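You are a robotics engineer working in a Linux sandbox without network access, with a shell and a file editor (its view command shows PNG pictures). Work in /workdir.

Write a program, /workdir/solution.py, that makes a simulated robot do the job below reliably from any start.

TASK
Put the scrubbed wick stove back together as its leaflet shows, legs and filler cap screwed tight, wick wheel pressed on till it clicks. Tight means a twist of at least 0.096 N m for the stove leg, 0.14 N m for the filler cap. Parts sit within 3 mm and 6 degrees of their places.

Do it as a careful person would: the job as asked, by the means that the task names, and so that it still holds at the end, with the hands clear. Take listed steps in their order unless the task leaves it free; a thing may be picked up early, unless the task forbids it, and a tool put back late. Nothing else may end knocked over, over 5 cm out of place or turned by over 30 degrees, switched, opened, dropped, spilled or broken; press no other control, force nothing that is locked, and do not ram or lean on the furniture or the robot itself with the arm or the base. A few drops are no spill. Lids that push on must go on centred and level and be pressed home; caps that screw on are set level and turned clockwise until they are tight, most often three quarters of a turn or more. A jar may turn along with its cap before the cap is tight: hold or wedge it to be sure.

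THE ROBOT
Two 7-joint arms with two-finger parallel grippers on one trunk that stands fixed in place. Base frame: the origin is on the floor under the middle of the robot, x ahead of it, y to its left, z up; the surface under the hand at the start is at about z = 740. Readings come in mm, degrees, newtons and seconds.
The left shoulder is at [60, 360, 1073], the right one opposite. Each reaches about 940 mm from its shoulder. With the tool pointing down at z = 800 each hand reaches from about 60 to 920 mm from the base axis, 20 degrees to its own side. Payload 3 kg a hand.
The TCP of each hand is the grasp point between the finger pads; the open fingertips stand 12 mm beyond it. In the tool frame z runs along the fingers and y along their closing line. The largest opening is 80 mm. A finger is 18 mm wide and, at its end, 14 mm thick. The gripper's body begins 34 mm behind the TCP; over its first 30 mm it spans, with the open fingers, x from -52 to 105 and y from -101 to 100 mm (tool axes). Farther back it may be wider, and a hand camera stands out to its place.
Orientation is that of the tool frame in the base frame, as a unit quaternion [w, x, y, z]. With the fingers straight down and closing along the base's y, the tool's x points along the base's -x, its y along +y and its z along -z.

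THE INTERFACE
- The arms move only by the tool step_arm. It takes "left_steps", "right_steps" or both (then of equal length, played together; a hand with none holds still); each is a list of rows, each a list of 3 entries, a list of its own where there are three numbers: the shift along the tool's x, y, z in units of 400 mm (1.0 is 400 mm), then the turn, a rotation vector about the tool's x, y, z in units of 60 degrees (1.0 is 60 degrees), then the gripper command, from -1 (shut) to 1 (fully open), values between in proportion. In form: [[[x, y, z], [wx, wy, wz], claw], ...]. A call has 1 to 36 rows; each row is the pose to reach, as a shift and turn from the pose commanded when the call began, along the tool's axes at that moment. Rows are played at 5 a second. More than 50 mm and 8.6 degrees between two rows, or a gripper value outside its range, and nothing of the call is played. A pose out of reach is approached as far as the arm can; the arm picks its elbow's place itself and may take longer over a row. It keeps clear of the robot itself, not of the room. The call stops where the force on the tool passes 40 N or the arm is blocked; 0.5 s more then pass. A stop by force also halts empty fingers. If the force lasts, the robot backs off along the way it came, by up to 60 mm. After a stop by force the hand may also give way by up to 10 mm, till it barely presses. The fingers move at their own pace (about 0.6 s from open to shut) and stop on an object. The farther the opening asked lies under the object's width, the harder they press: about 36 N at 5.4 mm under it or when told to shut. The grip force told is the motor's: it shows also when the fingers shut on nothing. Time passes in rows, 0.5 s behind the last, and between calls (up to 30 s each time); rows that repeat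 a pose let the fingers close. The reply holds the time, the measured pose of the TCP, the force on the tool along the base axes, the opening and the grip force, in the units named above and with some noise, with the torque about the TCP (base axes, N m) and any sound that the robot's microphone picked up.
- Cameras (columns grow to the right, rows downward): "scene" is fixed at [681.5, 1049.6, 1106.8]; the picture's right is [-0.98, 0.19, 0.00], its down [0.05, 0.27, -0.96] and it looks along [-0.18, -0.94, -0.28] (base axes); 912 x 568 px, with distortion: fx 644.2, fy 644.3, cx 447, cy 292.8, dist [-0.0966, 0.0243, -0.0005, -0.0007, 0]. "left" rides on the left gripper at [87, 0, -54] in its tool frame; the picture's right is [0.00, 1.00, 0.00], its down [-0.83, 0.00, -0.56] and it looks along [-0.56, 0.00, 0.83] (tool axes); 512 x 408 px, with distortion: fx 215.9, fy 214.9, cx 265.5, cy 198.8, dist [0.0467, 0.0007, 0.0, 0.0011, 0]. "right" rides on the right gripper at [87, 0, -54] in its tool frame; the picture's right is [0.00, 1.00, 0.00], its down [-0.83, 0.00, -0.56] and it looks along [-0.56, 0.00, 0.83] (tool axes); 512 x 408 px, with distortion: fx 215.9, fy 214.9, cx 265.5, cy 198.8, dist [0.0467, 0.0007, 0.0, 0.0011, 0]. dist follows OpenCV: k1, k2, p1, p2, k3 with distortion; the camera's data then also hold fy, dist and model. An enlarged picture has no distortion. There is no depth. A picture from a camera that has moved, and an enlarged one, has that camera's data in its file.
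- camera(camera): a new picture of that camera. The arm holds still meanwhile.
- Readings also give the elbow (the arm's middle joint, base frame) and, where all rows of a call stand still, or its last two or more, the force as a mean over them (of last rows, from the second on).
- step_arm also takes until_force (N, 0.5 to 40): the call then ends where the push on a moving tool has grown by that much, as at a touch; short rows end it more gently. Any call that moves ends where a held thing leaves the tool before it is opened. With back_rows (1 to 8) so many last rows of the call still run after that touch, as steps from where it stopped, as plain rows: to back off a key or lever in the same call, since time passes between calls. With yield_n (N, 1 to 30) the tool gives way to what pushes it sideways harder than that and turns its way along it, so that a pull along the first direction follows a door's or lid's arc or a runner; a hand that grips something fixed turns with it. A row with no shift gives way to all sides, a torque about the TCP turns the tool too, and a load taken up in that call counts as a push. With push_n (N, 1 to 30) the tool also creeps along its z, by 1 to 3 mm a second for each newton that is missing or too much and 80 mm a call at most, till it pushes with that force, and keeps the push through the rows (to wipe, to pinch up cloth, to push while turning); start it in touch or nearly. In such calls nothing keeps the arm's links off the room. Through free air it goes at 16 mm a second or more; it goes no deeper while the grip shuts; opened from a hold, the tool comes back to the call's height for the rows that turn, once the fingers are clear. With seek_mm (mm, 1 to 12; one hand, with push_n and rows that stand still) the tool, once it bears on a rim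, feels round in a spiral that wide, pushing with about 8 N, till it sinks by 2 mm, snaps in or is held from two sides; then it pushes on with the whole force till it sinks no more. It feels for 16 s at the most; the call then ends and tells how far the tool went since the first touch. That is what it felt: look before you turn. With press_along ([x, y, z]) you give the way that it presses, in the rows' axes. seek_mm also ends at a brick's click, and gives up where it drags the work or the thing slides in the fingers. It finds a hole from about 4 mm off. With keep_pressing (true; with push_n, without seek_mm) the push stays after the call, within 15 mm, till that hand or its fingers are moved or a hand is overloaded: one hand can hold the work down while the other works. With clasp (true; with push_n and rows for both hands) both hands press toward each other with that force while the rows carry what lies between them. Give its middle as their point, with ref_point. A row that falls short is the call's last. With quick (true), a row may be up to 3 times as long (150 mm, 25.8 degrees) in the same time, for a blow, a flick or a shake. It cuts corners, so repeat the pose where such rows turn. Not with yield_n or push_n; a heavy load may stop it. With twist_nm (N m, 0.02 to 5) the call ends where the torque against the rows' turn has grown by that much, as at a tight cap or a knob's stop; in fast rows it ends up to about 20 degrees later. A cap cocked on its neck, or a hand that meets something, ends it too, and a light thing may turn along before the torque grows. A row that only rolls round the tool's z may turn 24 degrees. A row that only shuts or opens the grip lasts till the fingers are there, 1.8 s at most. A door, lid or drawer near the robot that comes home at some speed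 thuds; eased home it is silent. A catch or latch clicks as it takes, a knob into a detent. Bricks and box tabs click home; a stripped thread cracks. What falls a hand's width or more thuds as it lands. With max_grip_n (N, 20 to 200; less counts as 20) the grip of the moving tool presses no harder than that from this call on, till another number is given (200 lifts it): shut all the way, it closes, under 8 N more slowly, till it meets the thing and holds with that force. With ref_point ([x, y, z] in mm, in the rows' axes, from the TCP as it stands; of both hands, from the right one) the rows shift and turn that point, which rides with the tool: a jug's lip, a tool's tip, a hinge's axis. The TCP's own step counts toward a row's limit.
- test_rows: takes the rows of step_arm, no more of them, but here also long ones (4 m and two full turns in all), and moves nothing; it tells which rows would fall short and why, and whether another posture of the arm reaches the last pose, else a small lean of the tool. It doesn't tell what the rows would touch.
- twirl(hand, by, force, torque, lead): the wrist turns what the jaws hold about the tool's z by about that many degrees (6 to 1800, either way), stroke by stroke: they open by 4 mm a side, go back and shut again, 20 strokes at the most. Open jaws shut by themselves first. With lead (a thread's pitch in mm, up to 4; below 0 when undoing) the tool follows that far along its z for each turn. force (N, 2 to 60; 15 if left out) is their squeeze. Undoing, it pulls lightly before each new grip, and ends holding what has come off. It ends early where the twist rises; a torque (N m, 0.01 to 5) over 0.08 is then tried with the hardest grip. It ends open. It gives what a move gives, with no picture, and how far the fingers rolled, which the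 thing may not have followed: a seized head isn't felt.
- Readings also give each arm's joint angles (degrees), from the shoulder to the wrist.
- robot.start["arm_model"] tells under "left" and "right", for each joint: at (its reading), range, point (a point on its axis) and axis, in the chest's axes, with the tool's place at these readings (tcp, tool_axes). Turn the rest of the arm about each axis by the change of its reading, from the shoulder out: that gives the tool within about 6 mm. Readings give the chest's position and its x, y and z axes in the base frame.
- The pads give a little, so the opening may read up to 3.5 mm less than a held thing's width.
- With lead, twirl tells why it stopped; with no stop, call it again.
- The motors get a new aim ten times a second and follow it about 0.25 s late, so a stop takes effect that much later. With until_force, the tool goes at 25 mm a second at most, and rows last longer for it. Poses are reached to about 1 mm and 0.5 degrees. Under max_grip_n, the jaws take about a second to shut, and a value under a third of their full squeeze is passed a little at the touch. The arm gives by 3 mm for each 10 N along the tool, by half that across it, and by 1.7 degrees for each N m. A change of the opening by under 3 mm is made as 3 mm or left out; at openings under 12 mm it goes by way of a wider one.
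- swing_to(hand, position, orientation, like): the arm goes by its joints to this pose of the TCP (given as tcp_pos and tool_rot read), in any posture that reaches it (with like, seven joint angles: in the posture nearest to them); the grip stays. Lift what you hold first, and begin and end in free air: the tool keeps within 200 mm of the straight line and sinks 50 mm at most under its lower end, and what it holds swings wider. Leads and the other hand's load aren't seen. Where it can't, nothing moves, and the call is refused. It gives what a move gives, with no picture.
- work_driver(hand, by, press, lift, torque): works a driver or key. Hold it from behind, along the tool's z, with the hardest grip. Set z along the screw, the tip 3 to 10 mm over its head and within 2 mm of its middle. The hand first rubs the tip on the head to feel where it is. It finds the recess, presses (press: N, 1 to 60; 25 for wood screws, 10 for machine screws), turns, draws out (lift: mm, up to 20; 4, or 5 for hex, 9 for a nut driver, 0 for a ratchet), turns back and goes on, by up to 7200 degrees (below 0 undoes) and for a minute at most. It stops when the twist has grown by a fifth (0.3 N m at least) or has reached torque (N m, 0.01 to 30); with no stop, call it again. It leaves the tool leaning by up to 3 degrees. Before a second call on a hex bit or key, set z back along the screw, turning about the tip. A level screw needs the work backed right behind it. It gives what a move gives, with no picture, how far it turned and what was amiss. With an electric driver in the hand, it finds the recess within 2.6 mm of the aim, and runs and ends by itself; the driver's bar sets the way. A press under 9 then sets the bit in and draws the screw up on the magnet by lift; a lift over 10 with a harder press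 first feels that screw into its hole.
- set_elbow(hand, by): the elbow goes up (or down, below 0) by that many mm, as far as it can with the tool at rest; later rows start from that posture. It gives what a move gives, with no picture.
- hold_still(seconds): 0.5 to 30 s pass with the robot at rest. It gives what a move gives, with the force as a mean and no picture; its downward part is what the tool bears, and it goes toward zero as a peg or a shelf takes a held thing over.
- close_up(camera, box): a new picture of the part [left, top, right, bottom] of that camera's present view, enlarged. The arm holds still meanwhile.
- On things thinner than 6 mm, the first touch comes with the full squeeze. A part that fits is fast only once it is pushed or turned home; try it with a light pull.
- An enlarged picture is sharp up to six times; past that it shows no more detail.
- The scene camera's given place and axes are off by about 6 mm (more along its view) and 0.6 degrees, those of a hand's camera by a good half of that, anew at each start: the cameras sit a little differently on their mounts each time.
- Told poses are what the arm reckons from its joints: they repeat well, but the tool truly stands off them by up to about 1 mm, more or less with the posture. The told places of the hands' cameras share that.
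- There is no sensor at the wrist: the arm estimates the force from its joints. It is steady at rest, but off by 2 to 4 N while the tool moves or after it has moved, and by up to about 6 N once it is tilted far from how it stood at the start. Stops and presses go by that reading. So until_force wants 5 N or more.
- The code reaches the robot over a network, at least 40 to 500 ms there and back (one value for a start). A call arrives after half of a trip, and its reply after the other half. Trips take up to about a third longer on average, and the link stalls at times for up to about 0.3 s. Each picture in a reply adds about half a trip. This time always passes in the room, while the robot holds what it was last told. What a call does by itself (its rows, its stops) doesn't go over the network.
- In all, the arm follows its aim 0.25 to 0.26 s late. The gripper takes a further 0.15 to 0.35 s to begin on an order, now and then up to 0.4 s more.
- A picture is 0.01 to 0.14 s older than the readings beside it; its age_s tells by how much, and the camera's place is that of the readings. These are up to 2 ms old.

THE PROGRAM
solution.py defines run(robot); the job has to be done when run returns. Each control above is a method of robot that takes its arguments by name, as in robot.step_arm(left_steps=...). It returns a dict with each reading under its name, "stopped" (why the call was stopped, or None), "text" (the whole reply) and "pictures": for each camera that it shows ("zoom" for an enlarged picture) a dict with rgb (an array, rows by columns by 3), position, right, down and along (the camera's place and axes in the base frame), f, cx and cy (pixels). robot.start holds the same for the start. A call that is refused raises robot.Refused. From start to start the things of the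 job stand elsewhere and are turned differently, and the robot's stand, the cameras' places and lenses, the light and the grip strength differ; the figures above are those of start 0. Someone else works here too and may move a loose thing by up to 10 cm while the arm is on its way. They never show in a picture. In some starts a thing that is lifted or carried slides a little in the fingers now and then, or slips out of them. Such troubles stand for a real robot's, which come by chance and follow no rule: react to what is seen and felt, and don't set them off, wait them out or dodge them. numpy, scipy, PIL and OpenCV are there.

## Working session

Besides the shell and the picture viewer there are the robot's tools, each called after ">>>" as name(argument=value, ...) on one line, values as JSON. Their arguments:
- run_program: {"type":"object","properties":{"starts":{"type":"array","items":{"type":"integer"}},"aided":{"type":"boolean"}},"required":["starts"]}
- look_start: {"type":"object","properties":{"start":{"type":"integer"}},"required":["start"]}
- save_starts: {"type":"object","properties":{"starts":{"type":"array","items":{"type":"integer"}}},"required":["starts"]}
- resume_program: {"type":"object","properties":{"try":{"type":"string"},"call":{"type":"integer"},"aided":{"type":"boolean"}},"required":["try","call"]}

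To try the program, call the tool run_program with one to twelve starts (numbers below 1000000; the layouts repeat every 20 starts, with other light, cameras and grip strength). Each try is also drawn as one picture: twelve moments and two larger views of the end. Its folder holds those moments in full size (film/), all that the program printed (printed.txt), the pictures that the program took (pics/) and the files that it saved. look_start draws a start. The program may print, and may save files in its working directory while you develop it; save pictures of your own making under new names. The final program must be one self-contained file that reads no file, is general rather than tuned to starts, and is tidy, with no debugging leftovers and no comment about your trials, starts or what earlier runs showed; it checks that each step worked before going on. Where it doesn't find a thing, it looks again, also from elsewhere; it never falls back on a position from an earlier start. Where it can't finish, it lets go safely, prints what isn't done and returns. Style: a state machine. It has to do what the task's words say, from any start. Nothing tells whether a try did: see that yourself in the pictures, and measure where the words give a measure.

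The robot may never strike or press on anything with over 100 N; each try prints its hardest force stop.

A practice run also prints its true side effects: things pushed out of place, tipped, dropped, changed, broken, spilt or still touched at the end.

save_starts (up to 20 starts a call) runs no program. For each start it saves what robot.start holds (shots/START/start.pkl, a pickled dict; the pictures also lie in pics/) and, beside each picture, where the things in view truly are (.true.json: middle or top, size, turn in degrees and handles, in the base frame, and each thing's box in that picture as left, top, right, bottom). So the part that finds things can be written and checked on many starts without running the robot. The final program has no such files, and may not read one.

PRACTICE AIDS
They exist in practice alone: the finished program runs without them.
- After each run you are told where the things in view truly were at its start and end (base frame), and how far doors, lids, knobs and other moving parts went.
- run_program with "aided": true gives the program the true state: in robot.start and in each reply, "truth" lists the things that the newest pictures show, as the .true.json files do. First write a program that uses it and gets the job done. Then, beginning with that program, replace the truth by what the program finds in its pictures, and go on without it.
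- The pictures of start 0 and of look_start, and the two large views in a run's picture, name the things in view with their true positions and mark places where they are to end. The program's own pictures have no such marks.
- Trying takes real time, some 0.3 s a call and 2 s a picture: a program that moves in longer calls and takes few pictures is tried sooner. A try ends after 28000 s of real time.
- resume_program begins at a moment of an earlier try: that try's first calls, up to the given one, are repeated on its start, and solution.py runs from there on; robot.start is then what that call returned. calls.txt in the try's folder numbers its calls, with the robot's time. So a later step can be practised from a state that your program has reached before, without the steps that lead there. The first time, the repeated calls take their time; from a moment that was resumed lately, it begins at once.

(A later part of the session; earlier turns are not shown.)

```bash
cd /workdir && wc -l src/* && cat src/10_geometry.py src/20_parts.py
```

```text
   94 src/10_geometry.py
  235 src/20_parts.py
  279 src/30_vision.py
  273 src/32_bench.py
   55 src/35_kinematics.py
  147 src/40_arm.py
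  172 src/50_plan.py
  411 src/60_job.py
 1666 total
"""Reassembles a wick stove in the order of its leaflet.

Each hand camera is calibrated on the tank.  A state machine then takes the parts one by one:
find, pick, measure in the hand, seat, fasten, verify.  All parts are bodies of revolution, so one
model (a few tubes and their edges) serves for finding, measuring and collision checks.
Units are mm, degrees and newtons; poses are 4 x 4 matrices in the base frame.
"""
import re
from dataclasses import dataclass, field, replace
from enum import Enum, auto
from itertools import product

import cv2
import numpy as np
from numpy.linalg import inv as inverse
from scipy import ndimage
from scipy.spatial.transform import Rotation

# ------------------------------------------------------------------------------------- geometry

EX, EY, EZ = np.eye(3)


def unit(v):
    return np.asarray(v, float) / (np.linalg.norm(v) + 1e-12)


def pose(shift=(0, 0, 0), turn=(0, 0, 0)):
    """Pose from a position and a rotation vector."""
    T = np.eye(4)
    T[:3, :3] = cv2.Rodrigues(np.radians(np.asarray(turn, float)))[0]
    T[:3, 3] = shift
    return T


def spin(angle):
    return pose(turn=EZ * angle)


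def apply(T, points):
    return np.asarray(points, float) @ T[:3, :3].T + T[:3, 3]


def turn_of(T):
    return Rotation.from_matrix(T[:3, :3]).as_rotvec(degrees=True)


def raised(T, height):
    return pose(EZ * height) @ T


def placed(T, position):
    out = T.copy()
    out[:3, 3] = position
    return out


def turned(T, turn, about):
    """T turned by a rotation vector of the base frame about a point."""
    return pose(about, turn) @ pose(-np.asarray(about, float)) @ T


def swing(a, b):
    """The shortest rotation vector that takes direction a to direction b."""
    normal = np.cross(a, b)
    if np.linalg.norm(normal) < 1e-6:
        normal = np.cross(a, EX if abs(a[0]) < 0.9 else EY)
    return unit(normal) * angle_between(a, b)


def angle_between(a, b):
    return float(np.degrees(np.arccos(np.clip(unit(a) @ unit(b), -1, 1))))


def heading(v):
    return float(np.degrees(np.arctan2(v[1], v[0])))


def wrap(angle, period=360):
    return (angle + period / 2) % period - period / 2


def polar(radius, angle):
    return radius * np.cos(np.radians(angle)), radius * np.sin(np.radians(angle))


def hand_pose(position, yaw=0.0, pitch=0.0):
    """Fingers down and camera toward the robot, then pitched (above 0 lifts the camera) and yawed."""
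    return pose(position, EZ * yaw) @ pose(turn=EY * (180 + pitch))


def yaw_of(T):
    """The yaw of a hand's pose, whichever way it leans."""
    return np.degrees(np.arctan2(-T[..., 1, 0] - T[..., 0, 1], T[..., 1, 1] - T[..., 0, 0]))


# ---------------------------------------------------------------------------------------- parts


def circle(x, y, z, radius, count):
    angles = np.arange(count) * 360 / count
    return np.column_stack([*polar(radius, angles), 0 * angles]) + (x, y, z)


@dataclass(eq=False)
class Shape:
    """A body in its own frame: origin in the middle of its foot, z along its axis."""
    tubes: list                                 # solid: x, y, bottom, top, inner and outer radius
    rings: list                                 # circular edges: x, y, z, radius
    bevels: list = field(default_factory=list)  # circles that show only in the outline: z, radius
    walls: list = field(default_factory=list)   # cylinder outlines: bottom, top, radius (and x, y)
    lines: list = field(default_factory=list)   # straight edges: two end points
    paint: list = field(default_factory=list)   # circles that show its colour: z, radius

    def __post_init__(self):
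        self.tubes = np.array(self.tubes, float)
        self.height = self.tubes[:, 3].max()
        self.radius = (np.hypot(self.tubes[:, 0], self.tubes[:, 1]) + self.tubes[:, 5]).max()
        self.middle = EZ * self.height / 2
        points, tangents = [], []
        for x, y, z, r in [(0, 0, *bevel) for bevel in self.bevels] + self.rings:
            spokes = circle(0, 0, 0, 1, int(np.clip(2 * r + 20, 24, 120)))
            points.append(r * spokes + (x, y, z))
            tangents.append(np.cross(EZ, spokes))
        for a, b in self.lines:
            points.append(np.linspace(a, b, 10))
            tangents.append(np.tile(unit(np.subtract(b, a)), (10, 1)))
        self.points, self.tangents = np.vstack(points), np.vstack(tangents)
        self.soft = slice(sum(map(len, points[:len(self.bevels)])))
        self.painted = np.vstack([np.zeros((0, 3))] + [circle(0, 0, z, r, int(min(1 + 1.5 * r, 10))) for z, r in self.paint])
        self.halo = circle(*self.middle, self.radius + 6, 16)
        self.hull = np.vstack([circle(x, y, z, outer, 16 if outer > 5 else 1)
                               for x, y, z0, z1, _, outer in self.tubes for z in (z0, z1)])
        self.surface = np.vstack([circle(x, y, z, r, int(9 * r) + 1) for x, y, z0, z1, inner, outer in self.tubes
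                                  for r, z in self.section(z0, z1, inner, outer)])

    @staticmethod
    def section(z0, z1, inner, outer):
        """Radii and heights, under a millimetre apart, round the section of a tube."""
        radii, heights = (np.linspace(a, b, int((b - a) / 0.7) + 2) for a, b in ((inner, outer), (z0, z1)))
        return [*product(radii, (z0, z1)), *product([outer], heights)]

    def edges(self, eye):
        """Points and tangents of the edges that can be seen from eye."""
        points, tangents = [self.points], [self.tangents]
        for z0, z1, r, *centre in self.walls:
            centre = np.array(centre or (0, 0))
            reach = np.linalg.norm(eye[:2] - centre)
            if reach > r * 1.05:
                z = np.linspace(z0, z1, int(np.clip((z1 - z0) / 2, 6, 20)))
                for side in (-1, 1):
                    x, y = centre + polar(r, heading(eye[:2] - centre) + side * np.degrees(np.arccos(r / reach)))
                    points.append(np.stack([x + 0 * z, y + 0 * z, z], 1))
                    tangents.append(np.tile(EZ, (len(z), 1)))
        points, tangents = np.vstack(points), np.vstack(tangents)
        seen = ~self.hides(points, eye)
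        if self.bevels:
            seen[self.soft] = self.beside(points[self.soft], eye)
        return points[seen], tangents[seen]

    def beside(self, points, eye):
        """Whether each point is seen neither behind nor in front of the body."""
        return ~self.hides(2 * points - eye, eye)

    def hides(self, points, eye, skin=0.3):
        """Whether the body lies between each point and eye."""
        x, y, z0, z1, inner, outer = self.tubes.T[:, :, None]
        dx, dy, dz = (eye - points).T
        dz = np.where(abs(dz) < 1e-6, 1e-6, dz)
        px, py = points[:, 0] - x, points[:, 1] - y
        enter, leave = (z0 + skin - points[:, 2]) / dz, (z1 - skin - points[:, 2]) / dz
        t0, t1 = np.clip(np.minimum(enter, leave), 0, 1), np.clip(np.maximum(enter, leave), 0, 1)
        nearest = np.clip(-(px * dx + py * dy) / (dx * dx + dy * dy + 1e-9), t0, t1)
        r0, r1, least = (np.hypot(px + t * dx, py + t * dy) for t in (t0, t1, nearest))
        meets_wall = (np.maximum(r0, r1) > inner + skin) | (inner == 0)
        return ((t1 > t0) & (least < outer - skin) & meets_wall).any(0)


def sleeve_shape(inner, outer, height):
    return Shape(tubes=[(0, 0, 0, height, inner, outer)],
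                 rings=[(0, 0, z, r) for z in (0, height) for r in (inner, outer)],
                 walls=[(2, height - 2, outer)], paint=[(height * k, inner) for k in (0.25, 0.7)])


@dataclass
class Grip:
    """How the pads take a part: across its axis or, with an offset, across its wall."""
    width: float
    band: tuple                 # the heights between which the pads may press
    tips: tuple                 # heights to try for the fingertips
    offset: float = 0


@dataclass(eq=False)
class Kind:
    """What is known of a sort of part."""
    name: str
    tint: str
    shape: Shape
    grip: Grip = None
    tilts: tuple = (0,)         # how it may rest, in degrees from upright, the usual ways first
    period: float = 0           # the yaw after which it looks the same; 0 if it is round
    wick: float = 0             # the height at which it is white; 0 if it has no wick


MAT_THICKNESS = 10.0
TANK_TOP = 52.0
TANK_SHOULDER = [(TANK_TOP, 99), (49, 102), (44, 103.7)]
WICK_TUBES = [polar(37, 30 + 60 * k) for k in range(6)]
STUDS = [polar(90, 120 * k) for k in range(3)]
NECK = polar(83, 180)
SPINDLE = polar(84, -60)

TANK = Kind("tank", "green", Shape(
    tubes=[(0, 0, 0, z, 0, r) for z, r in TANK_SHOULDER] + [(0, 0, 27, 29, 0, 105), (*NECK, TANK_TOP, 66, 8.5, 11)]
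    + [(*SPINDLE, TANK_TOP, 56, 0, 6.5), (*SPINDLE, TANK_TOP, 66, 0, 2.95)]
    + [(*c, TANK_TOP, 72, 6.5, 9.15) for c in WICK_TUBES] + [(*c, TANK_TOP, 63, 0, 2.8) for c in STUDS],
    rings=[(*NECK, 66.1, 10.95), (*SPINDLE, 67, 1.8)] + [(*c, 72, 9.15) for c in WICK_TUBES]
    + [(*c, 63, 2.4) for c in STUDS], bevels=TANK_SHOULDER + [(28, 105)],
    walls=[(57, 64.5, 2.95, *SPINDLE)] + [(54, 62, 2.8, *c) for c in STUDS]))
SOCKET = Kind("socket on the mat", "grey", Shape(
    tubes=[(0, 0, 0, 10, 7, 10)], rings=[(0, 0, 10, 7), (0, 0, 10, 10)], paint=[(6, 3)]))

STRAINER = Kind("fuel strainer", "blue", Shape(
    tubes=[(0, 0, 0, 11.6, 0, 7.4), (0, 0, 11.6, 22.3, 6.7, 10.73)],
    rings=[(0, 0, 22.3, 6.7), (0, 0, 21.5, 10.7), (0, 0, 11.6, 10.7), (0, 0, 0.3, 7)],
    walls=[(12, 21, 10.73), (1, 11, 7.4)], paint=[(4, 0), (8, 0), (17, 8)]),
    Grip(21.5, (11.6, 22.3), (12.5,)), tilts=(0, 73, 20, 95, 180))
WHEEL = Kind("wick wheel", "black", Shape(
    tubes=[(0, 0, 0, 4.2, 0, 6.9), (0, 0, 4.2, 5, 0, 12), (0, 0, 5, 18, 0, 12.8), (0, 0, 18, 19.7, 0, 11)],
    rings=[], bevels=[(0, 6.9), (4.2, 12), (5, 12.8), (18, 12.8), (19.7, 11)],
    walls=[(5.5, 17.5, 12.8), (0.5, 3.7, 6.9)], paint=[(2, 0), (7, 10), (16, 10)]),
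    Grip(25.6, (5, 18), (1, 5)), tilts=(0, 90, 30, 60, 155, 180))
CAP = Kind("filler cap", "red", Shape(
    tubes=[(0, 0, 0, 23, 0, 15.55), (0, 0, 23, 24, 0, 14.7)],
    rings=[(0, 0, 24, 14.7), (0, 0, 0, 15.3)], walls=[(2, 22, 15.7)], paint=[(4, 12), (20, 12)]),
    Grip(31.4, (0, 23), (7,)), tilts=(0, 25, 90, 180))
HOLDER = Kind("wick holder", "brass", Shape(
    tubes=[(0, 0, 0, 2.5, 0, 4.6), (0, 0, 2.5, 33.4, 0, 6), (0, 0, 33.4, 39, 0, 4.5), (0, 0, 39, 40, 0, 3.4)],
    rings=[(0, 0, 39, 4.5), (0, 0, 34, 4.5)], bevels=[(0, 4.6), (2.5, 6), (33.4, 6)],
    walls=[(3, 33, 6), (35, 38.5, 4.5)], paint=[(z, 3.3) for z in (8, 15, 22)]),
    Grip(12, (2.5, 33.4), (10, 17, 20, 25)), tilts=(90, 0, 75, 105), wick=37.5)
TROUGH = Kind("wick trough", "steel", Shape(
    tubes=[(0, 0, 0, 4.3, 19, 64.2), (0, 0, 0, 12.5, 51.6, 53.4), (0, 0, 0, 14, 19, 24.3),
           (0, 0, 0, 24.4, 18.9, 21.9)],
    rings=[(0, 0, 4.3, 64.2), (0, 0, 12.5, 51.6), (0, 0, 12.5, 53.4), (0, 0, 24.4, 18.9), (0, 0, 24.4, 21.9)]
    + [(*c, 4.4, 6.9) for c in WICK_TUBES], paint=[(4.3, 47), (4.3, 60)]),
    Grip(48.6, (4.3, 20), (7,)), tilts=(0, 8), period=60)
LEG = Kind("leg", "steel", Shape(
    tubes=[(0, 0, 0, 94, 0, 8), (0, 0, 94, 135, 0, 8.9), (0, 0, 135, 142, 0, 3.95), (0, 0, 142, 146, 0, 2.6)],
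    rings=[(0, 0, 135, 8.2), (0, 0, 135, 3.95), (0, 0, 146, 2.5)], bevels=[(0, 8)],
    walls=[(3, 45, 8), (48, 88, 8), (97, 133, 8.9), (136, 141, 3.95)],
    paint=[(135, 6)] + [(z, 0) for z in range(5, 120, 6)]),
    Grip(17.9, (0, 135), (114,)), tilts=(0, 90))
NARROW_SLEEVE = Kind("narrow sleeve", "grey", sleeve_shape(26, 28.5, 70),
                     Grip(57, (0, 70), (54, 59)), tilts=(0, 18, 90))
WIDE_SLEEVE = Kind("wide sleeve", "grey", sleeve_shape(46.5, 49, 72),
                   Grip(3.4, (0, 72), (57, 61), offset=47.3), tilts=(0, 10))
JACKET = Kind("jacket", "green", sleeve_shape(56.4, 58.9, 96.3),
              Grip(3.2, (0, 96), (79, 84), offset=57.3), tilts=(0, 8))
SPREADER = Kind("flame spreader", "brass", Shape(
    tubes=[(0, 0, 0, 7.6, 0, 24), (0, 0, 7.6, 10, 0, 31), (0, 0, 10, 25, 0, 7)],
    rings=[(0, 0, 7.6, 31), (0, 0, 10, 31), (0, 0, 25, 6.3)], walls=[(11, 24, 7)], paint=[(10, 14), (10, 27)]),
    Grip(14, (10, 25), (12.5,)), tilts=(0, 20))
PLATE = Kind("top plate", "black", Shape(
    tubes=[(0, 0, 0, 2.7, 61.25, 106.8), (0, 0, 0, 14.6, 104.3, 106.8), (0, 0, 0, 7, 61.25, 64)],
    rings=[(0, 0, z, 106.8) for z in (0, 14.6)] + [(0, 0, z, 61.25) for z in (0, 7)]
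    + [(*c, 2.7, 4.9) for c in STUDS], paint=[(3, 67), (3, 100)]),
    Grip(46.2, (0, 12), (1,), offset=83.7), tilts=(0, 5), period=120)
STAND = Kind("pot stand", "black", Shape(
    tubes=[(0, 0, 0, 14.6, 68, 74.5)]
    + [(*polar(r, 60 * k), 14.6, 32, 0, 4) for k in range(6) for r in range(41, 92, 7)],
    rings=[(0, 0, z, r) for z in (0, 14.6) for r in (68, 74.5)],
    lines=[apply(spin(60 * k), [(40, y, 32), (90, y, 32)]) for k in range(6) for y in (-3, 3)], paint=[(8, 71)]),
    Grip(7.1, (0, 14.6), (5.5,), offset=70.95), tilts=(0, 7), period=60)

# What lies about at first, in the order of the search: large things, which may hide others, come first.
STOCK = {PLATE: 1, JACKET: 1, STAND: 1, TROUGH: 1, WIDE_SLEEVE: 1, NARROW_SLEEVE: 1, SPREADER: 1,
         CAP: 1, STRAINER: 1, LEG: 3, WHEEL: 1, HOLDER: 6, SOCKET: 6}


@dataclass
class Step:
    """One step of the leaflet; places are in the tank's frame."""
    kind: Kind
    height: float               # of the part's foot when it is home
    spots: list = field(default_factory=lambda: [(0, 0)])
    yaw: float = 0
    proud: float = 0.5          # how far above its home the part is fastened or let go
    torque: float = 0           # N m to screw it on with
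    pitch: float = 0            # of its thread
    clicks: bool = False


LEAFLET = [
    Step(STRAINER, 55, [NECK]),
    Step(WHEEL, 56, [SPINDLE], proud=2, clicks=True),
    Step(CAP, 57, [NECK], proud=4, torque=0.2, pitch=2),
    Step(HOLDER, 52, WICK_TUBES, proud=5),
    Step(TROUGH, 72),
    Step(LEG, 52, STUDS, proud=6.5, torque=0.14, pitch=1),
    Step(NARROW_SLEEVE, 76.3),
    Step(WIDE_SLEEVE, 76.3),
    Step(JACKET, 76.3),
    Step(SPREADER, 138.7),
    Step(PLATE, 187.2),
    Step(STAND, 189.9, yaw=30, proud=1),
]


@dataclass(eq=False)
class Thing:
    kind: Kind
    pose: np.ndarray
    likeness: float = 0.0       # how well the pictures confirmed it
    seated: bool = False
    tries: int = 0

    @property
    def shape(self):
        return self.kind.shape

    @property
    def middle(self):
        return apply(self.pose, self.shape.middle)

    @property
    def tilt(self):
        return angle_between(self.pose[:3, 2], EZ)
```

```bash
cd /workdir && cat src/30_vision.py
```

```text
# --------------------------------------------------------------------------------------- vision


# Ranges of log(red / blue), log(green^2 / (red * blue)) and brightness, with the mat taken as white.
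TINTS = {"blue": ((-9, -0.5), (-0.4, 0.4), (0.1, 9)), "red": ((0.5, 9), (-9, -0.4), (0.15, 9)),
         "brass": ((0.3, 9), (0.17, 9), (0.25, 9)), "green": ((-9, 0.25), (0.25, 9), (0.05, 9)),
         "black": ((-0.4, 0.4), (-0.3, 0.25), (0, 0.42)), "steel": ((-0.35, -0.06), (-0.2, 0.1), (0.5, 9)),
         "grey": ((-0.05, 0.25), (-0.1, 0.12), (0.1, 0.68)), "white": ((-0.08, 0.14), (-0.1, 0.12), (0.6, 9)),
         "wick": ((-0.15, 0.22), (-0.15, 0.2), (0.45, 9))}


class View:
    """A picture without distortion, and the pose of the hand that took it."""

    def __init__(self, picture, tool, mount, opening, white):
        self.rgb = picture["rgb"]
        self.smooth = cv2.GaussianBlur(self.rgb.astype(np.float32), (0, 0), 0.8)
        self.focal, self.centre = picture["f"], np.array([picture["cx"], picture["cy"]])
        self.tool, self.mount, self.opening, self.white = tool, mount, opening, white
        self.masks = {}

    @property
    def camera(self):
        return self.tool @ self.mount

    @property
    def eye(self):
        return self.camera[:3, 3]

    def project(self, points):
        q = apply(inverse(self.camera), points)
        return self.focal * q[..., :2] / np.maximum(q[..., 2:], 1) + self.centre

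    def ray(self, pixel):
        return unit(self.camera[:3, :3] @ np.append((np.asarray(pixel) - self.centre) / self.focal, 1))

    def on_plane(self, pixel, z):
        ray = self.ray(pixel)
        return self.eye + ray * (z - self.eye[2]) / ray[2]

    def pixels_per_mm(self, point):
        return self.focal / max(apply(inverse(self.camera), point)[2], 1)

    def inside(self, pixels, margin=3):
        size = np.array(self.rgb.shape[1::-1])
        return ((pixels >= margin) & (pixels <= size - 1 - margin)).all(-1)

    def outline(self, shape, T, screens=()):
        """Visible edge points of a shape at T: in its own frame, in pixels, and their normals."""
        own, tangents = shape.edges(apply(inverse(T), self.eye))
        points = apply(T, own)
        pixels = self.project(points)
        along = self.project(points + 0.1 * tangents @ T[:3, :3].T) - pixels
        normals = along[:, ::-1] * (1, -1) / (np.linalg.norm(along, axis=1, keepdims=True) + 1e-9)
        seen = self.inside(pixels) & ~behind_fingers(self, points)
        seen[seen] = ~screened(points[seen], self.eye, screens)
        return own[seen], pixels[seen], normals[seen]

    def mask(self, tint):
        if tint not in self.masks:
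            balanced = self.smooth / self.white
            balanced = balanced / np.percentile(balanced.max(2), 80) + 0.025
            red, green, blue = np.moveaxis(balanced, 2, 0)
            traits = [np.log(red / blue), np.log(green ** 2 / (red * blue)), balanced.max(2)]
            if tint == "brass":     # shaded wood leans the same way, but less and over wide areas
                traits[1] -= np.clip(ndimage.grey_opening(cv2.blur(traits[1], (5, 5)), 15), 0, 0.35)
            inside = [(low <= trait) & (trait <= high) for trait, (low, high) in zip(traits, TINTS[tint])]
            self.masks[tint] = np.all(inside, 0).astype(np.float32)
        return self.masks[tint]

    def unclaimed(self, tint, things):
        """The mask of a tint, without the pixels that known things of a like tint cover."""
        mask = self.mask(tint).copy()
        for thing in things:
            if thing.kind.tint == tint or {thing.kind.tint, tint} == {"black", "grey"}:
                pixels = self.project(apply(thing.pose, thing.shape.surface))
                free = np.ones_like(mask)
                columns, rows = np.round(pixels[self.inside(pixels, 0)]).astype(int).T
                free[rows, columns] = 0
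                mask *= cv2.erode(free, np.ones((2 * int(min(self.pixels_per_mm(thing.middle), 12)) + 3,) * 2))
        return mask

    def sample(self, image, pixels):
        """The image's values at an array of pixels of any shape."""
        flat = pixels.reshape(-1, 2).astype(np.float32)
        rows = np.pad(flat, ((0, 256 - len(flat) % 256), (0, 0))).reshape(-1, 256, 2)
        values = cv2.remap(image, rows, None, cv2.INTER_LINEAR, borderMode=cv2.BORDER_REPLICATE)
        return values.reshape(-1, *image.shape[2:])[:len(flat)].reshape(pixels.shape[:-1] + image.shape[2:])


def screened(points, eye, screens):
    """Whether one of the things stands between each point and eye."""
    hidden = np.zeros(len(points), bool)
    rays = points - eye
    rays /= np.linalg.norm(rays, axis=1, keepdims=True)
    for thing in screens:
        aside = np.linalg.norm(np.cross(rays, thing.middle - eye), axis=1)
        near = aside < np.hypot(thing.shape.radius, thing.shape.height / 2)
        if near.any():
            back = inverse(thing.pose)
            hidden[near] |= thing.shape.hides(apply(back, points[near]), apply(back, eye))
    return hidden


def white_of(views):
    """The colour of the mat, which is the palest large thing in the views."""
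    colours = np.vstack([view.smooth.reshape(-1, 3) for view in views])
    paleness = colours.min(1)
    low, high = np.percentile(paleness, (72, 92))
    return np.median(colours[(low <= paleness) & (paleness <= high)], 0)


def finger_boxes(opening):
    """Opposite corners of the boxes that make up the two fingers, in the tool frame."""
    layers = [(9, 0, 14, -7, 12), (9.5, 6, 19, -13, -7), (10, 10, 23, -19, -13), (10.5, 11, 26, -34, -19)]
    return [((-half, min(ys), z0), (half, max(ys), z1))
            for half, inner, outer, z0, z1 in layers for side in (-1, 1)
            for ys in [(side * (opening / 2 + inner), side * (opening / 2 + outer))]]


def behind_fingers(view, points, margin=1.2):
    """Whether the fingers of the hand that took the view cover each point."""
    boxes = np.array(finger_boxes(view.opening))
    eye = view.mount[:3, 3]
    rays = apply(inverse(view.tool), points) - eye
    rays = np.where(abs(rays) < 1e-6, 1e-6, rays)
    a, b = (boxes[:, :1] - margin - eye) / rays, (boxes[:, 1:] + margin - eye) / rays
    enter, leave = np.minimum(a, b).max(2), np.maximum(a, b).min(2)
    return ((enter < leave) & (enter < 1.05)).any(0)


def match_edges(view, shape, T, reach, screens=()):
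    """For each model edge point, the picture's edge within reach pixels along its normal."""
    own, pixels, normals = view.outline(shape, T, screens)
    if len(own) == 0:
        return own, pixels, normals, np.zeros(0), np.zeros(0)
    steps = np.arange(-reach - 1, reach + 1.01, 0.5)
    across = pixels[:, None] + normals[:, None] * steps[:, None]
    along = (normals[:, ::-1] * (-1, 1))[:, None]
    profile = sum(view.sample(view.smooth, across + k * along) for k in (-1.5, 0, 1.5)) / 3
    slope = np.linalg.norm(profile[:, 2:] - profile[:, :-2], axis=2)
    peak = (slope[:, 1:-1] >= slope[:, 2:]) & (slope[:, 1:-1] > slope[:, :-2])
    merit = peak * np.sqrt(slope[:, 1:-1]) * np.exp(-0.5 * (steps[2:-2] / (0.6 * reach)) ** 2)
    best, rows = merit.argmax(1) + 1, np.arange(len(own))
    before, strength, after = slope[rows, best - 1], slope[rows, best], slope[rows, best + 1]
    fraction = np.clip(0.5 * (before - after) / np.minimum(before - 2 * strength + after, -1e-6), -0.5, 0.5)
    offset = steps[best + 1] + 0.5 * fraction
    return own, pixels + normals * offset[:, None], normals, offset, strength * (merit.max(1) > 0)


def edge_equations(view, T, match, tolerance):
    """Misses in pixels, their weights, the points, and how the misses grow as the points move."""
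    own, found, normals, _, strength = match
    points = apply(T, own)
    q = apply(inverse(view.camera), points)
    miss = ((view.project(points) - found) * normals).sum(1)
    slope = np.column_stack([normals, -(normals * q[:, :2]).sum(1) / q[:, 2]]) * view.focal / q[:, 2:]
    weight = np.clip((strength - 1.5) / 5, 0, 1) / (1 + (miss / tolerance) ** 2)
    return miss, weight, points, slope @ view.camera[:3, :3].T


def twist_columns(points, slope, frame):
    """Derivatives of the misses by a shift along and a turn about the axes of a frame."""
    R = frame[:3, :3]
    return np.hstack([slope @ R, np.radians(np.cross(points - frame[:3, 3], slope) @ R)])


def fit(views, shape, T, spread, reach=3.0, frame=None, screens=()):
    """Refines a pose on the edges in the views, from up to reach mm away.

    spread tells how far the pose may be off: along, then about the axes of the frame.
    """
    middle = apply(T, shape.middle)
    frame = placed(T, middle) if frame is None else frame
    prior = np.diag(1 / np.maximum(spread, 1e-3) ** 2)
    twist, start = np.zeros(6), T
    scale = [view.pixels_per_mm(middle) for view in views]
    for share in (1, 0.7, 0.5, 0.3, 0.15, 0):
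        reaches = [np.clip(share * reach * s, 2, 30) for s in scale]
        matches = [match_edges(view, shape, T, r, screens) for view, r in zip(views, reaches)]
        for _ in range(3):
            H, g = prior.copy(), prior @ twist
            for view, match, r in zip(views, matches, reaches):
                miss, weight, points, slope = edge_equations(view, T, match, max(0.6, r / 4))
                J = twist_columns(points, slope, frame)
                H += 0.2 * (J.T * weight) @ J
                g += 0.2 * (J.T * weight) @ miss
            twist -= np.linalg.solve(H, g)
            T = frame @ pose(twist[:3], twist[3:]) @ inverse(frame) @ start
    return pose(T[:3, 3], turn_of(T))


def support(views, shape, T, screens=(), slack=0.5):
    """The share of the shape's visible edges that the views confirm to within slack mm."""
    votes = []
    for view in views:
        pixels = max(1.3, slack * view.pixels_per_mm(apply(T, shape.middle)))
        *_, offset, strength = match_edges(view, shape, T, 2 * pixels, screens)
        votes += list(np.clip((strength - 1.5) / 3, 0, 1) * (abs(offset) < pixels))
    return np.mean(votes) if len(votes) >= 20 else 0.0


def measure_in_hand(view, kind, held):
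    """The pose in the tool frame of a part that was last held so; None if it is gone."""
    twist = 1.5 if kind.period or kind.grip.offset else 0

    def attempt(start, spread):
        T = fit([view], kind.shape, view.tool @ start, spread, 2.5, view.tool)
        return support([view], kind.shape, T), inverse(view.tool) @ T

    share, best = attempt(held, (1.2, 0.5, 0.6, 1.5, 2.5, twist))
    if share < 0.65:
        down = -view.tool[2, :3] * (1, 0, 1)
        slid = max((attempt(pose(down * slip, EY * turn) @ held, (2, 0.5, 2, 3, 5, twist))
                    for slip in (0, 3, 6, 10) for turn in (-20, -10, 0, 10, 20)), key=lambda result: result[0])
        if slid[0] > share + 0.12:
            share, best = slid
    return best if share > 0.3 else None


def slide(view, shape, T, reach, screens=()):
    """The level shift of T, within reach mm, that lays its outline best on the picture's edges."""
    own, pixels, normals = view.outline(shape, T, screens)
    if len(own) < 20:
        return T, 0.0
    keep = slice(None, None, max(1, len(own) // 150))
    points, normals = apply(T, own[keep]), normals[keep]
    step = max(1.5 / view.pixels_per_mm(points.mean(0)), reach / 30)
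    blurred = cv2.GaussianBlur(view.smooth, (0, 0), 0.5 * step * view.pixels_per_mm(points.mean(0)))
    line = np.arange(-reach, reach + step / 2, step)
    shifts = np.array([(x, y, 0) for x in line for y in line])
    pixels = view.project(points + shifts[:, None])
    contrast = np.linalg.norm(view.sample(blurred, pixels + normals) - view.sample(blurred, pixels - normals), axis=2)
    merit = (np.sqrt(np.minimum(contrast, 40)) * view.inside(pixels)).mean(1)
    return pose(shifts[merit.argmax()]) @ T, merit.max()


def calibrate_mount(views, poses):
    """The camera's mount and the tank's pose that reconcile the tank poses fitted view by view."""
    turn = max(range(0, 360, 60), key=lambda turn: sum(
        support([view], TANK.shape, T @ spin(turn), slack=1.5) for view, T in zip(views, poses)))
    poses = [fit([view], TANK.shape, T @ spin(turn), (5, 5, 8, 0.5, 0.5, 2), 2) for view, T in zip(views, poses)]
    matches = [match_edges(view, TANK.shape, T, 2) for view, T in zip(views, poses)]
    tank = pose(poses[0][:3, 3], EZ * heading(poses[0][:3, 0]))
    mount, drift = views[0].mount, np.zeros(12)
    prior = np.diag(1 / np.array([50, 50, 50, 0.01, 0.01, 10, 4, 4, 4, 0.4, 0.4, 0.4]) ** 2)
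    for tolerance in (30, 10, 3, 1, 0.6, 0.6):
        H, g = prior.copy(), prior @ drift
        for view, match in zip(views, matches):
            miss, weight, points, slope = edge_equations(view, tank, match, tolerance)
            J = np.hstack([twist_columns(points, slope, tank), -twist_columns(points, slope, view.camera)])
            H += 0.05 * (J.T * weight) @ J
            g += 0.05 * (J.T * weight) @ miss
        change = -np.linalg.solve(H, g)
        drift += change
        tank, mount = tank @ pose(change[:3], change[3:6]), mount @ pose(change[6:9], change[9:])
        for view in views:
            view.mount = mount
    return mount, tank


def plan_view(view, image, z, corner, size, step):
    """The image as it lies on the level plane at z: rows run along x, columns along y."""
    x, y = np.meshgrid(*(corner[k] + step * np.arange(int(size[k] / step)) for k in (0, 1)), indexing="ij")
    pixels = view.project(np.stack([x, y, np.full(x.shape, z)], -1))
    return view.sample(image, pixels), view.inside(pixels, 1)


def rough_tank(view, z):
    """Middle of the largest green disc at height z, or None where there is none of the tank's size."""
    corner, step = view.eye[:2] - (400, 600), 3.0
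    plan, seen = plan_view(view, view.smooth, z, corner, (900, 1200), step)
    green = (plan[..., 1] > 1.25 * plan[..., 0] + 3) & (plan[..., 1] > 1.1 * plan[..., 2]) & seen
    green = ndimage.binary_fill_holes(ndimage.binary_closing(green, iterations=3))
    depth = ndimage.distance_transform_edt(green) * step
    if depth.max() < 0.9 * TANK.shape.radius:
        return None
    return np.append(corner + step * np.array(np.unravel_index(depth.argmax(), depth.shape)), z)
```

```bash
cd /workdir && cat src/32_bench.py
```

```text
# ---------------------------------------------------------------------------------------- bench


TABLE_HEIGHT = 740.0
LEAFLET_GAP = 55        # the leaflet leans back from this far behind the mat
WALL_GAP = 195          # a wall runs this far right of the mat
SURE = 0.7              # the likeness at which a search looks no further


class Relief:
    """The height of everything on the bench, in cells of a millimetre."""

    def __init__(self, corner, heights):
        self.corner, self.heights = corner, heights

    def cells(self, points):
        return tuple(np.clip(points[..., k] - self.corner[k] + 0.5, 0, self.heights.shape[k] - 1).astype(int)
                     for k in (0, 1))

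    def under(self, points):
        return self.heights[self.cells(points)]

    def with_things(self, things):
        heights = self.heights.copy()
        for thing in things:
            points = apply(thing.pose, thing.shape.surface)
            np.maximum.at(heights, self.cells(points), points[:, 2].astype(np.float32))
        return Relief(self.corner, heights)

    def widened(self, *margins):
        """A relief with a layer for each margin, in which everything is wider by that much."""
        brushes = [cv2.getStructuringElement(cv2.MORPH_ELLIPSE if margin < 12 else cv2.MORPH_RECT, (2 * margin + 1,) * 2)
                   for margin in margins]
        return Relief(self.corner, np.dstack([cv2.dilate(self.heights, brush) for brush in brushes]))

    def gaps(self, points, poses):
        """For each pose and layer, how high above the relief the lowest of the points stays."""
        return np.array([(placed_points[:, 2:] - self.under(placed_points).reshape(len(points), -1)).min(0)
                         for T in poses for placed_points in [apply(T, points)]])

    def resting(self, shape, T, shifts):
        """The level shifts of T, each given the height that sets the shape down on the relief."""
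        points = apply(T, shape.hull) + shifts[:, None] * (1, 1, 0)
        return np.column_stack([shifts[:, :2], (self.under(points) - points[..., 2]).max(1)])


class Stove:
    """The tank and what is seated on it, as one shape in the tank's frame."""

    middle = EZ * TANK_TOP

    def __init__(self, tank, things):
        self.parts = [Thing(thing.kind, inverse(tank.pose) @ thing.pose) for thing in things if thing.seated]

    def edges(self, eye):
        points, tangents = [], []
        for part in self.parts:
            own, along = part.shape.edges(apply(inverse(part.pose), eye))
            points.append(apply(part.pose, own))
            tangents.append(along @ part.pose[:3, :3].T)
        points, tangents = np.vstack(points), np.vstack(tangents)
        seen = ~screened(points, eye, self.parts)
        return points[seen], tangents[seen]


class Bench:
    """The table with its mat, the tank, and the things as they were last seen."""

    def __init__(self, tank, views):
        self.tank = Thing(TANK, tank, seated=True)
        self.things = [self.tank]
        self.level = tank[2, 3]
        corner, size = np.round(tank[:2, 3]) - (350, 750), (900, 1500)
        votes = sum(np.prod(plan_view(view, view.mask("white"), self.level, corner, size, 1), 0) for view in views)
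        pale = cv2.morphologyEx((votes > 0.9).astype(np.uint8), cv2.MORPH_OPEN, np.ones((21, 21)))
        pale |= Relief(corner, np.zeros(size, np.float32)).with_things(self.things).heights > 0
        labels = ndimage.label(pale)[0]
        counts = [(labels == labels[350, 750]).sum(axis) for axis in (1, 0)]
        self.mat = corner + np.transpose([np.flatnonzero(count > 0.3 * count.max())[[0, -1]] for count in counts])
        self.lay_out()

    def lay_out(self):
        """The ground that things rest on, and the room that the hands keep out of."""
        corner = self.mat[0] - 300
        (front, right), (back, left) = (self.mat - corner).astype(int)
        heights = np.full((back + 300, left + 300), self.level - MAT_THICKNESS, np.float32)
        heights[front:back + 1, right:left + 1] = self.level
        self.ground = Relief(corner, cv2.erode(heights, np.ones((9, 9))))
        rows, columns = np.indices(heights.shape, np.float32)
        leaflet = np.clip(1.7 * (rows - back - LEAFLET_GAP), 0, 280)
        self.room = Relief(corner, np.float32(heights + leaflet + 900 * (columns < right - WALL_GAP)))

    def others(self, thing):
        return [other for other in self.things if other is not thing]

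    def spots(self, step):
        """A grid over the mat and the table around it."""
        return grid_over(*(self.mat + [(-70, -190), (60, 190)]), step)

    def track_stove(self, views, screens, reach=2.5):
        """Moves the stove to where the views show it; returns whether they do."""
        stove, T = Stove(self.tank, self.things), self.tank.pose
        if reach > 10:
            view = min(views, key=lambda view: np.linalg.norm(view.project(self.tank.middle) - view.centre))
            T = max((slide(view, stove, T @ spin(yaw), reach) for yaw in range(-28, 29, 7)), key=lambda hit: hit[1])[0]
            T = fit(views, stove, T, (6, 6, 0, 0, 0, 4), 6, screens=screens)
        T = fit(views, stove, T, (1.5, 1.5, 0, 0, 0, 0.5), 2.5, screens=screens)
        if support(views, stove, T, screens, 1.0) < 0.5:
            return False
        for thing, part in zip([thing for thing in self.things if thing.seated], stove.parts):
            thing.pose = T @ part.pose
        return True

    def anchor(self, view, screens):
        """Corrects the place of a view by the stove, so that it measures from there."""
        T = fit([view], Stove(self.tank, self.things), self.tank.pose, (1, 1, 1, 0, 0, 0), 1.5, screens=screens)
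        view.tool = self.tank.pose @ inverse(T) @ view.tool

    def grounded(self, views, thing):
        """The pose of a thing with the depth that follows from its resting on the ground, if it does."""
        gap = self.ground.gaps(thing.shape.hull, [thing.pose])[0, 0]
        if abs(gap) > 3:
            return thing.pose
        return fit(views, thing.shape, raised(thing.pose, -gap), (2, 2, 0, 0, 0, 0), 2, pose(thing.middle), self.others(thing))


def grid_over(low, high, step):
    x, y = np.meshgrid(np.arange(low[0], high[0], step), np.arange(low[1], high[1], step))
    return np.column_stack([x.ravel(), y.ravel(), np.zeros(x.size)])


def turns_at(kind, tilt):
    """The orientations to try for a kind of part that rests at a tilt."""
    shape = kind.shape
    sweep = max(shape.height / 2, shape.radius) * np.sin(np.radians(tilt))
    headings = np.linspace(0, 360, int(np.clip(1.3 * sweep, 8, 60)) if sweep > 1 else 1, endpoint=False)
    return [spin(angle) @ pose(turn=EY * tilt) for angle in headings]


def painted(kind, T):
    """Points of a part that show its tint; steel shows it only where it faces up."""
    points = apply(T, kind.shape.painted)
    return points[points[:, 2] > points[:, 2].max() - 15] if kind.tint == "steel" else points


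def best_two(scores):
    """The mean of the two best views' scores."""
    return np.sort(scores, 0)[-2:].mean(0)


def contrast_merit(view, shape, T, shifts):
    """How well the outline lies on the picture's edges, for each shift of T."""
    merit = np.zeros(len(shifts))
    tiles = shifts[:, :2] // 100 @ (1, 1000)
    for tile in np.unique(tiles):
        chosen = tiles == tile
        there = pose(shifts[chosen].mean(0)) @ T
        own, _, normals = view.outline(shape, there)
        if len(own) >= 20:
            keep = np.linspace(0, len(own) - 1, 48).astype(int)
            pixels = view.project(apply(T, own[keep]) + shifts[chosen, None])
            across = normals[keep] * max(1.5, 1.2 * view.pixels_per_mm(there[:3, 3]))
            contrast = view.sample(view.smooth, pixels + across) - view.sample(view.smooth, pixels - across)
            merit[chosen] = np.sqrt(np.minimum(np.linalg.norm(contrast, axis=2) / 50, 1)).mean(1)
    return merit


def guesses(views, masks, kind, tilt, relief, spots):
    """Poses at which a part would rest on the relief and match the views, the likeliest first."""
    turns = [placed(T, -painted(kind, T).mean(0)) for T in turns_at(kind, tilt)]
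    centres = spots + EZ * (relief.under(spots) - apply(turns[0], kind.shape.hull)[:, 2].min())[:, None]
    span = np.linalg.norm(painted(kind, turns[0]), axis=1).min() + 6
    near = []
    for view, mask in zip(views, masks):
        gap, at = cv2.distanceTransform((mask == 0).astype(np.uint8), cv2.DIST_L2, 3), view.project(centres)
        near.append((view.sample(gap, at) < span * view.pixels_per_mm(centres.mean(0))) & view.inside(at, 0))
    likely = best_two(near) >= (0.5 if kind.wick else 1)
    found = []
    for T in turns:
        shifts = relief.resting(kind.shape, T, spots[likely])
        merit = np.zeros((len(views), len(shifts)))
        for row, view, mask, shown in zip(merit, views, masks, np.array(near)[:, likely]):
            at = view.project(painted(kind, T) + shifts[shown, None])
            row[shown] = (view.sample(mask, at) * view.inside(at)).mean(1)
        colour = best_two(merit)
        keep = np.argsort(-colour)[:min(6000 // len(turns) + 100, (colour > 0.25).sum())]
        merit, shifts = np.sqrt(merit[:, keep]), shifts[keep]
        for row, view in zip(merit, views):
            row[row > 0] *= contrast_merit(view, kind.shape, T, shifts[row > 0])
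            if kind.wick:
                row *= 0.3 + 0.7 * view.sample(view.mask("wick"), view.project(apply(T, EZ * kind.wick) + shifts))
        found += [(value, T, shift) for value, shift in zip(best_two(merit), shifts)]
    return (pose(shift) @ T for _, T, shift in sorted(found, key=lambda entry: -entry[0]))


def refine(views, kind, T, screens, lean, reach):
    """Fits a part that is near T, letting it lean by about so many degrees."""
    shape = kind.shape
    across = unit(np.cross(EZ, T[:3, 2] + 1e-3 * EX))
    frame = pose(apply(T, shape.middle), EZ * heading(across))
    turns = (lean / 3, 0, lean) if abs(T[2, 2]) < 0.1 else (lean, lean, 2 * lean * abs(T[:2, 2]).max())
    T = fit(views, shape, T, (6, 6, 2.5 if lean else 1.5, *turns), reach, frame, screens)
    if kind.period:
        yaws = np.arange(-kind.period / 2, kind.period / 2, 2.5)
        T = max((T @ spin(yaw) for yaw in yaws), key=lambda T: support(views, shape, T, screens, 1.0))
        T = fit(views, shape, T, (3, 3, 1.5, lean, lean, 3), 2.5, screens=screens)
    return T


def likeness(views, masks, kind, T, screens):
    """How well the views confirm a part by its edges, its colour and its standing out, from 0 to 1."""
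    shape, scores = kind.shape, []
    for view, mask in zip(views, masks):
        points = painted(kind, T)
        pixels = view.project(points)
        seen = view.inside(pixels) & ~screened(points, view.eye, screens) & ~behind_fingers(view, points)
        if seen.mean() > 0.3:
            halo = view.project(apply(T, shape.halo[shape.beside(shape.halo, apply(inverse(T), view.eye))]))
            wick = view.sample(view.mask("wick"), view.project(apply(T, [EZ * kind.wick])))[0] if kind.wick else 1
            scores.append((support([view], shape, T, screens), view.sample(mask, pixels[seen]).mean(), wick,
                           view.sample(mask, halo).sum() / max(len(halo), 1)))
    if not scores:
        return 0.0
    edges, colour, wick, halo = np.transpose(scores)
    doubt = 1 if len(scores) >= min(2, len(views)) else 0.6
    return float(doubt * edges.mean() * np.sqrt((colour.max() + best_two(colour)) / 2 * (0.3 + 0.7 * wick.mean())
                                                * min(1.2 - halo.mean(), 1)))


def settle(views, masks, kind, T, screens, reach=3.5):
    """The part that the views show near T; it is taken as upright unless it clearly leans."""
    shares = [view.inside(view.project(painted(kind, T))).mean() for view in views]
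    near = [views[k] for k in np.argsort(shares)[-4:] if shares[k] > 0]
    options = [(refine(near, kind, T, screens, 10, reach), 0.9 if T[2, 2] > 0.9 else 1.0)]
    if T[2, 2] > 0.97:
        upright = turned(T, swing(T[:3, 2], EZ), apply(T, kind.shape.points.mean(0)))
        options.append((refine(near, kind, upright, screens, 0, reach), 1.0))
    elif abs(T[2, 2]) < 0.5:
        options.append((refine(near, kind, turned(T, EZ * 180, painted(kind, T).mean(0)), screens, 10, reach), 1.0))
    things = [Thing(kind, T, trust * likeness(views, masks, kind, T, screens)) for T, trust in options]
    return max(things, key=lambda thing: thing.likeness)


def search(views, kind, bench, known, spots, count):
    """The things of a kind that the views show at the spots, beside the known ones; the best first."""
    shape, relief, found = kind.shape, bench.ground.with_things(known), []
    for rank, tilt in enumerate(kind.tilts):
        sure = [thing for thing in found if thing.likeness > SURE]
        if rank > 1 and len(sure) >= count:
            break
        masks, tried = [view.unclaimed(kind.tint, known + sure[:count - 1]) for view in views], []
        for T in guesses(views, masks, kind, tilt, relief, spots):
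            middle = apply(T, shape.middle)
            axes = [axis for at, axis in tried if np.linalg.norm(at - middle) < max(shape.radius, 15)]
            if len(axes) < 3 and all(angle_between(axis, T[:3, 2]) > 15 for axis in axes):
                tried.append((middle, T[:3, 2]))
                found = distinct(found + [settle(views, masks, kind, T, known)])
                if len(tried) > 2 * max(count - len(sure), 0) + 2:
                    break
    return found


def distinct(things):
    """The best of the things, without those that overlap a better one."""
    kept, cores = [], np.zeros((0, 3))
    for thing in sorted(things, key=lambda thing: -thing.likeness):
        core = apply(thing.pose, np.outer(np.linspace(0.1, 0.9, 7), 2 * thing.shape.middle))
        if (np.linalg.norm(core[:, None] - cores, axis=2) > 1.7 * thing.shape.radius).all():
            kept.append(thing)
            cores = np.vstack([cores, core])
    return kept
```

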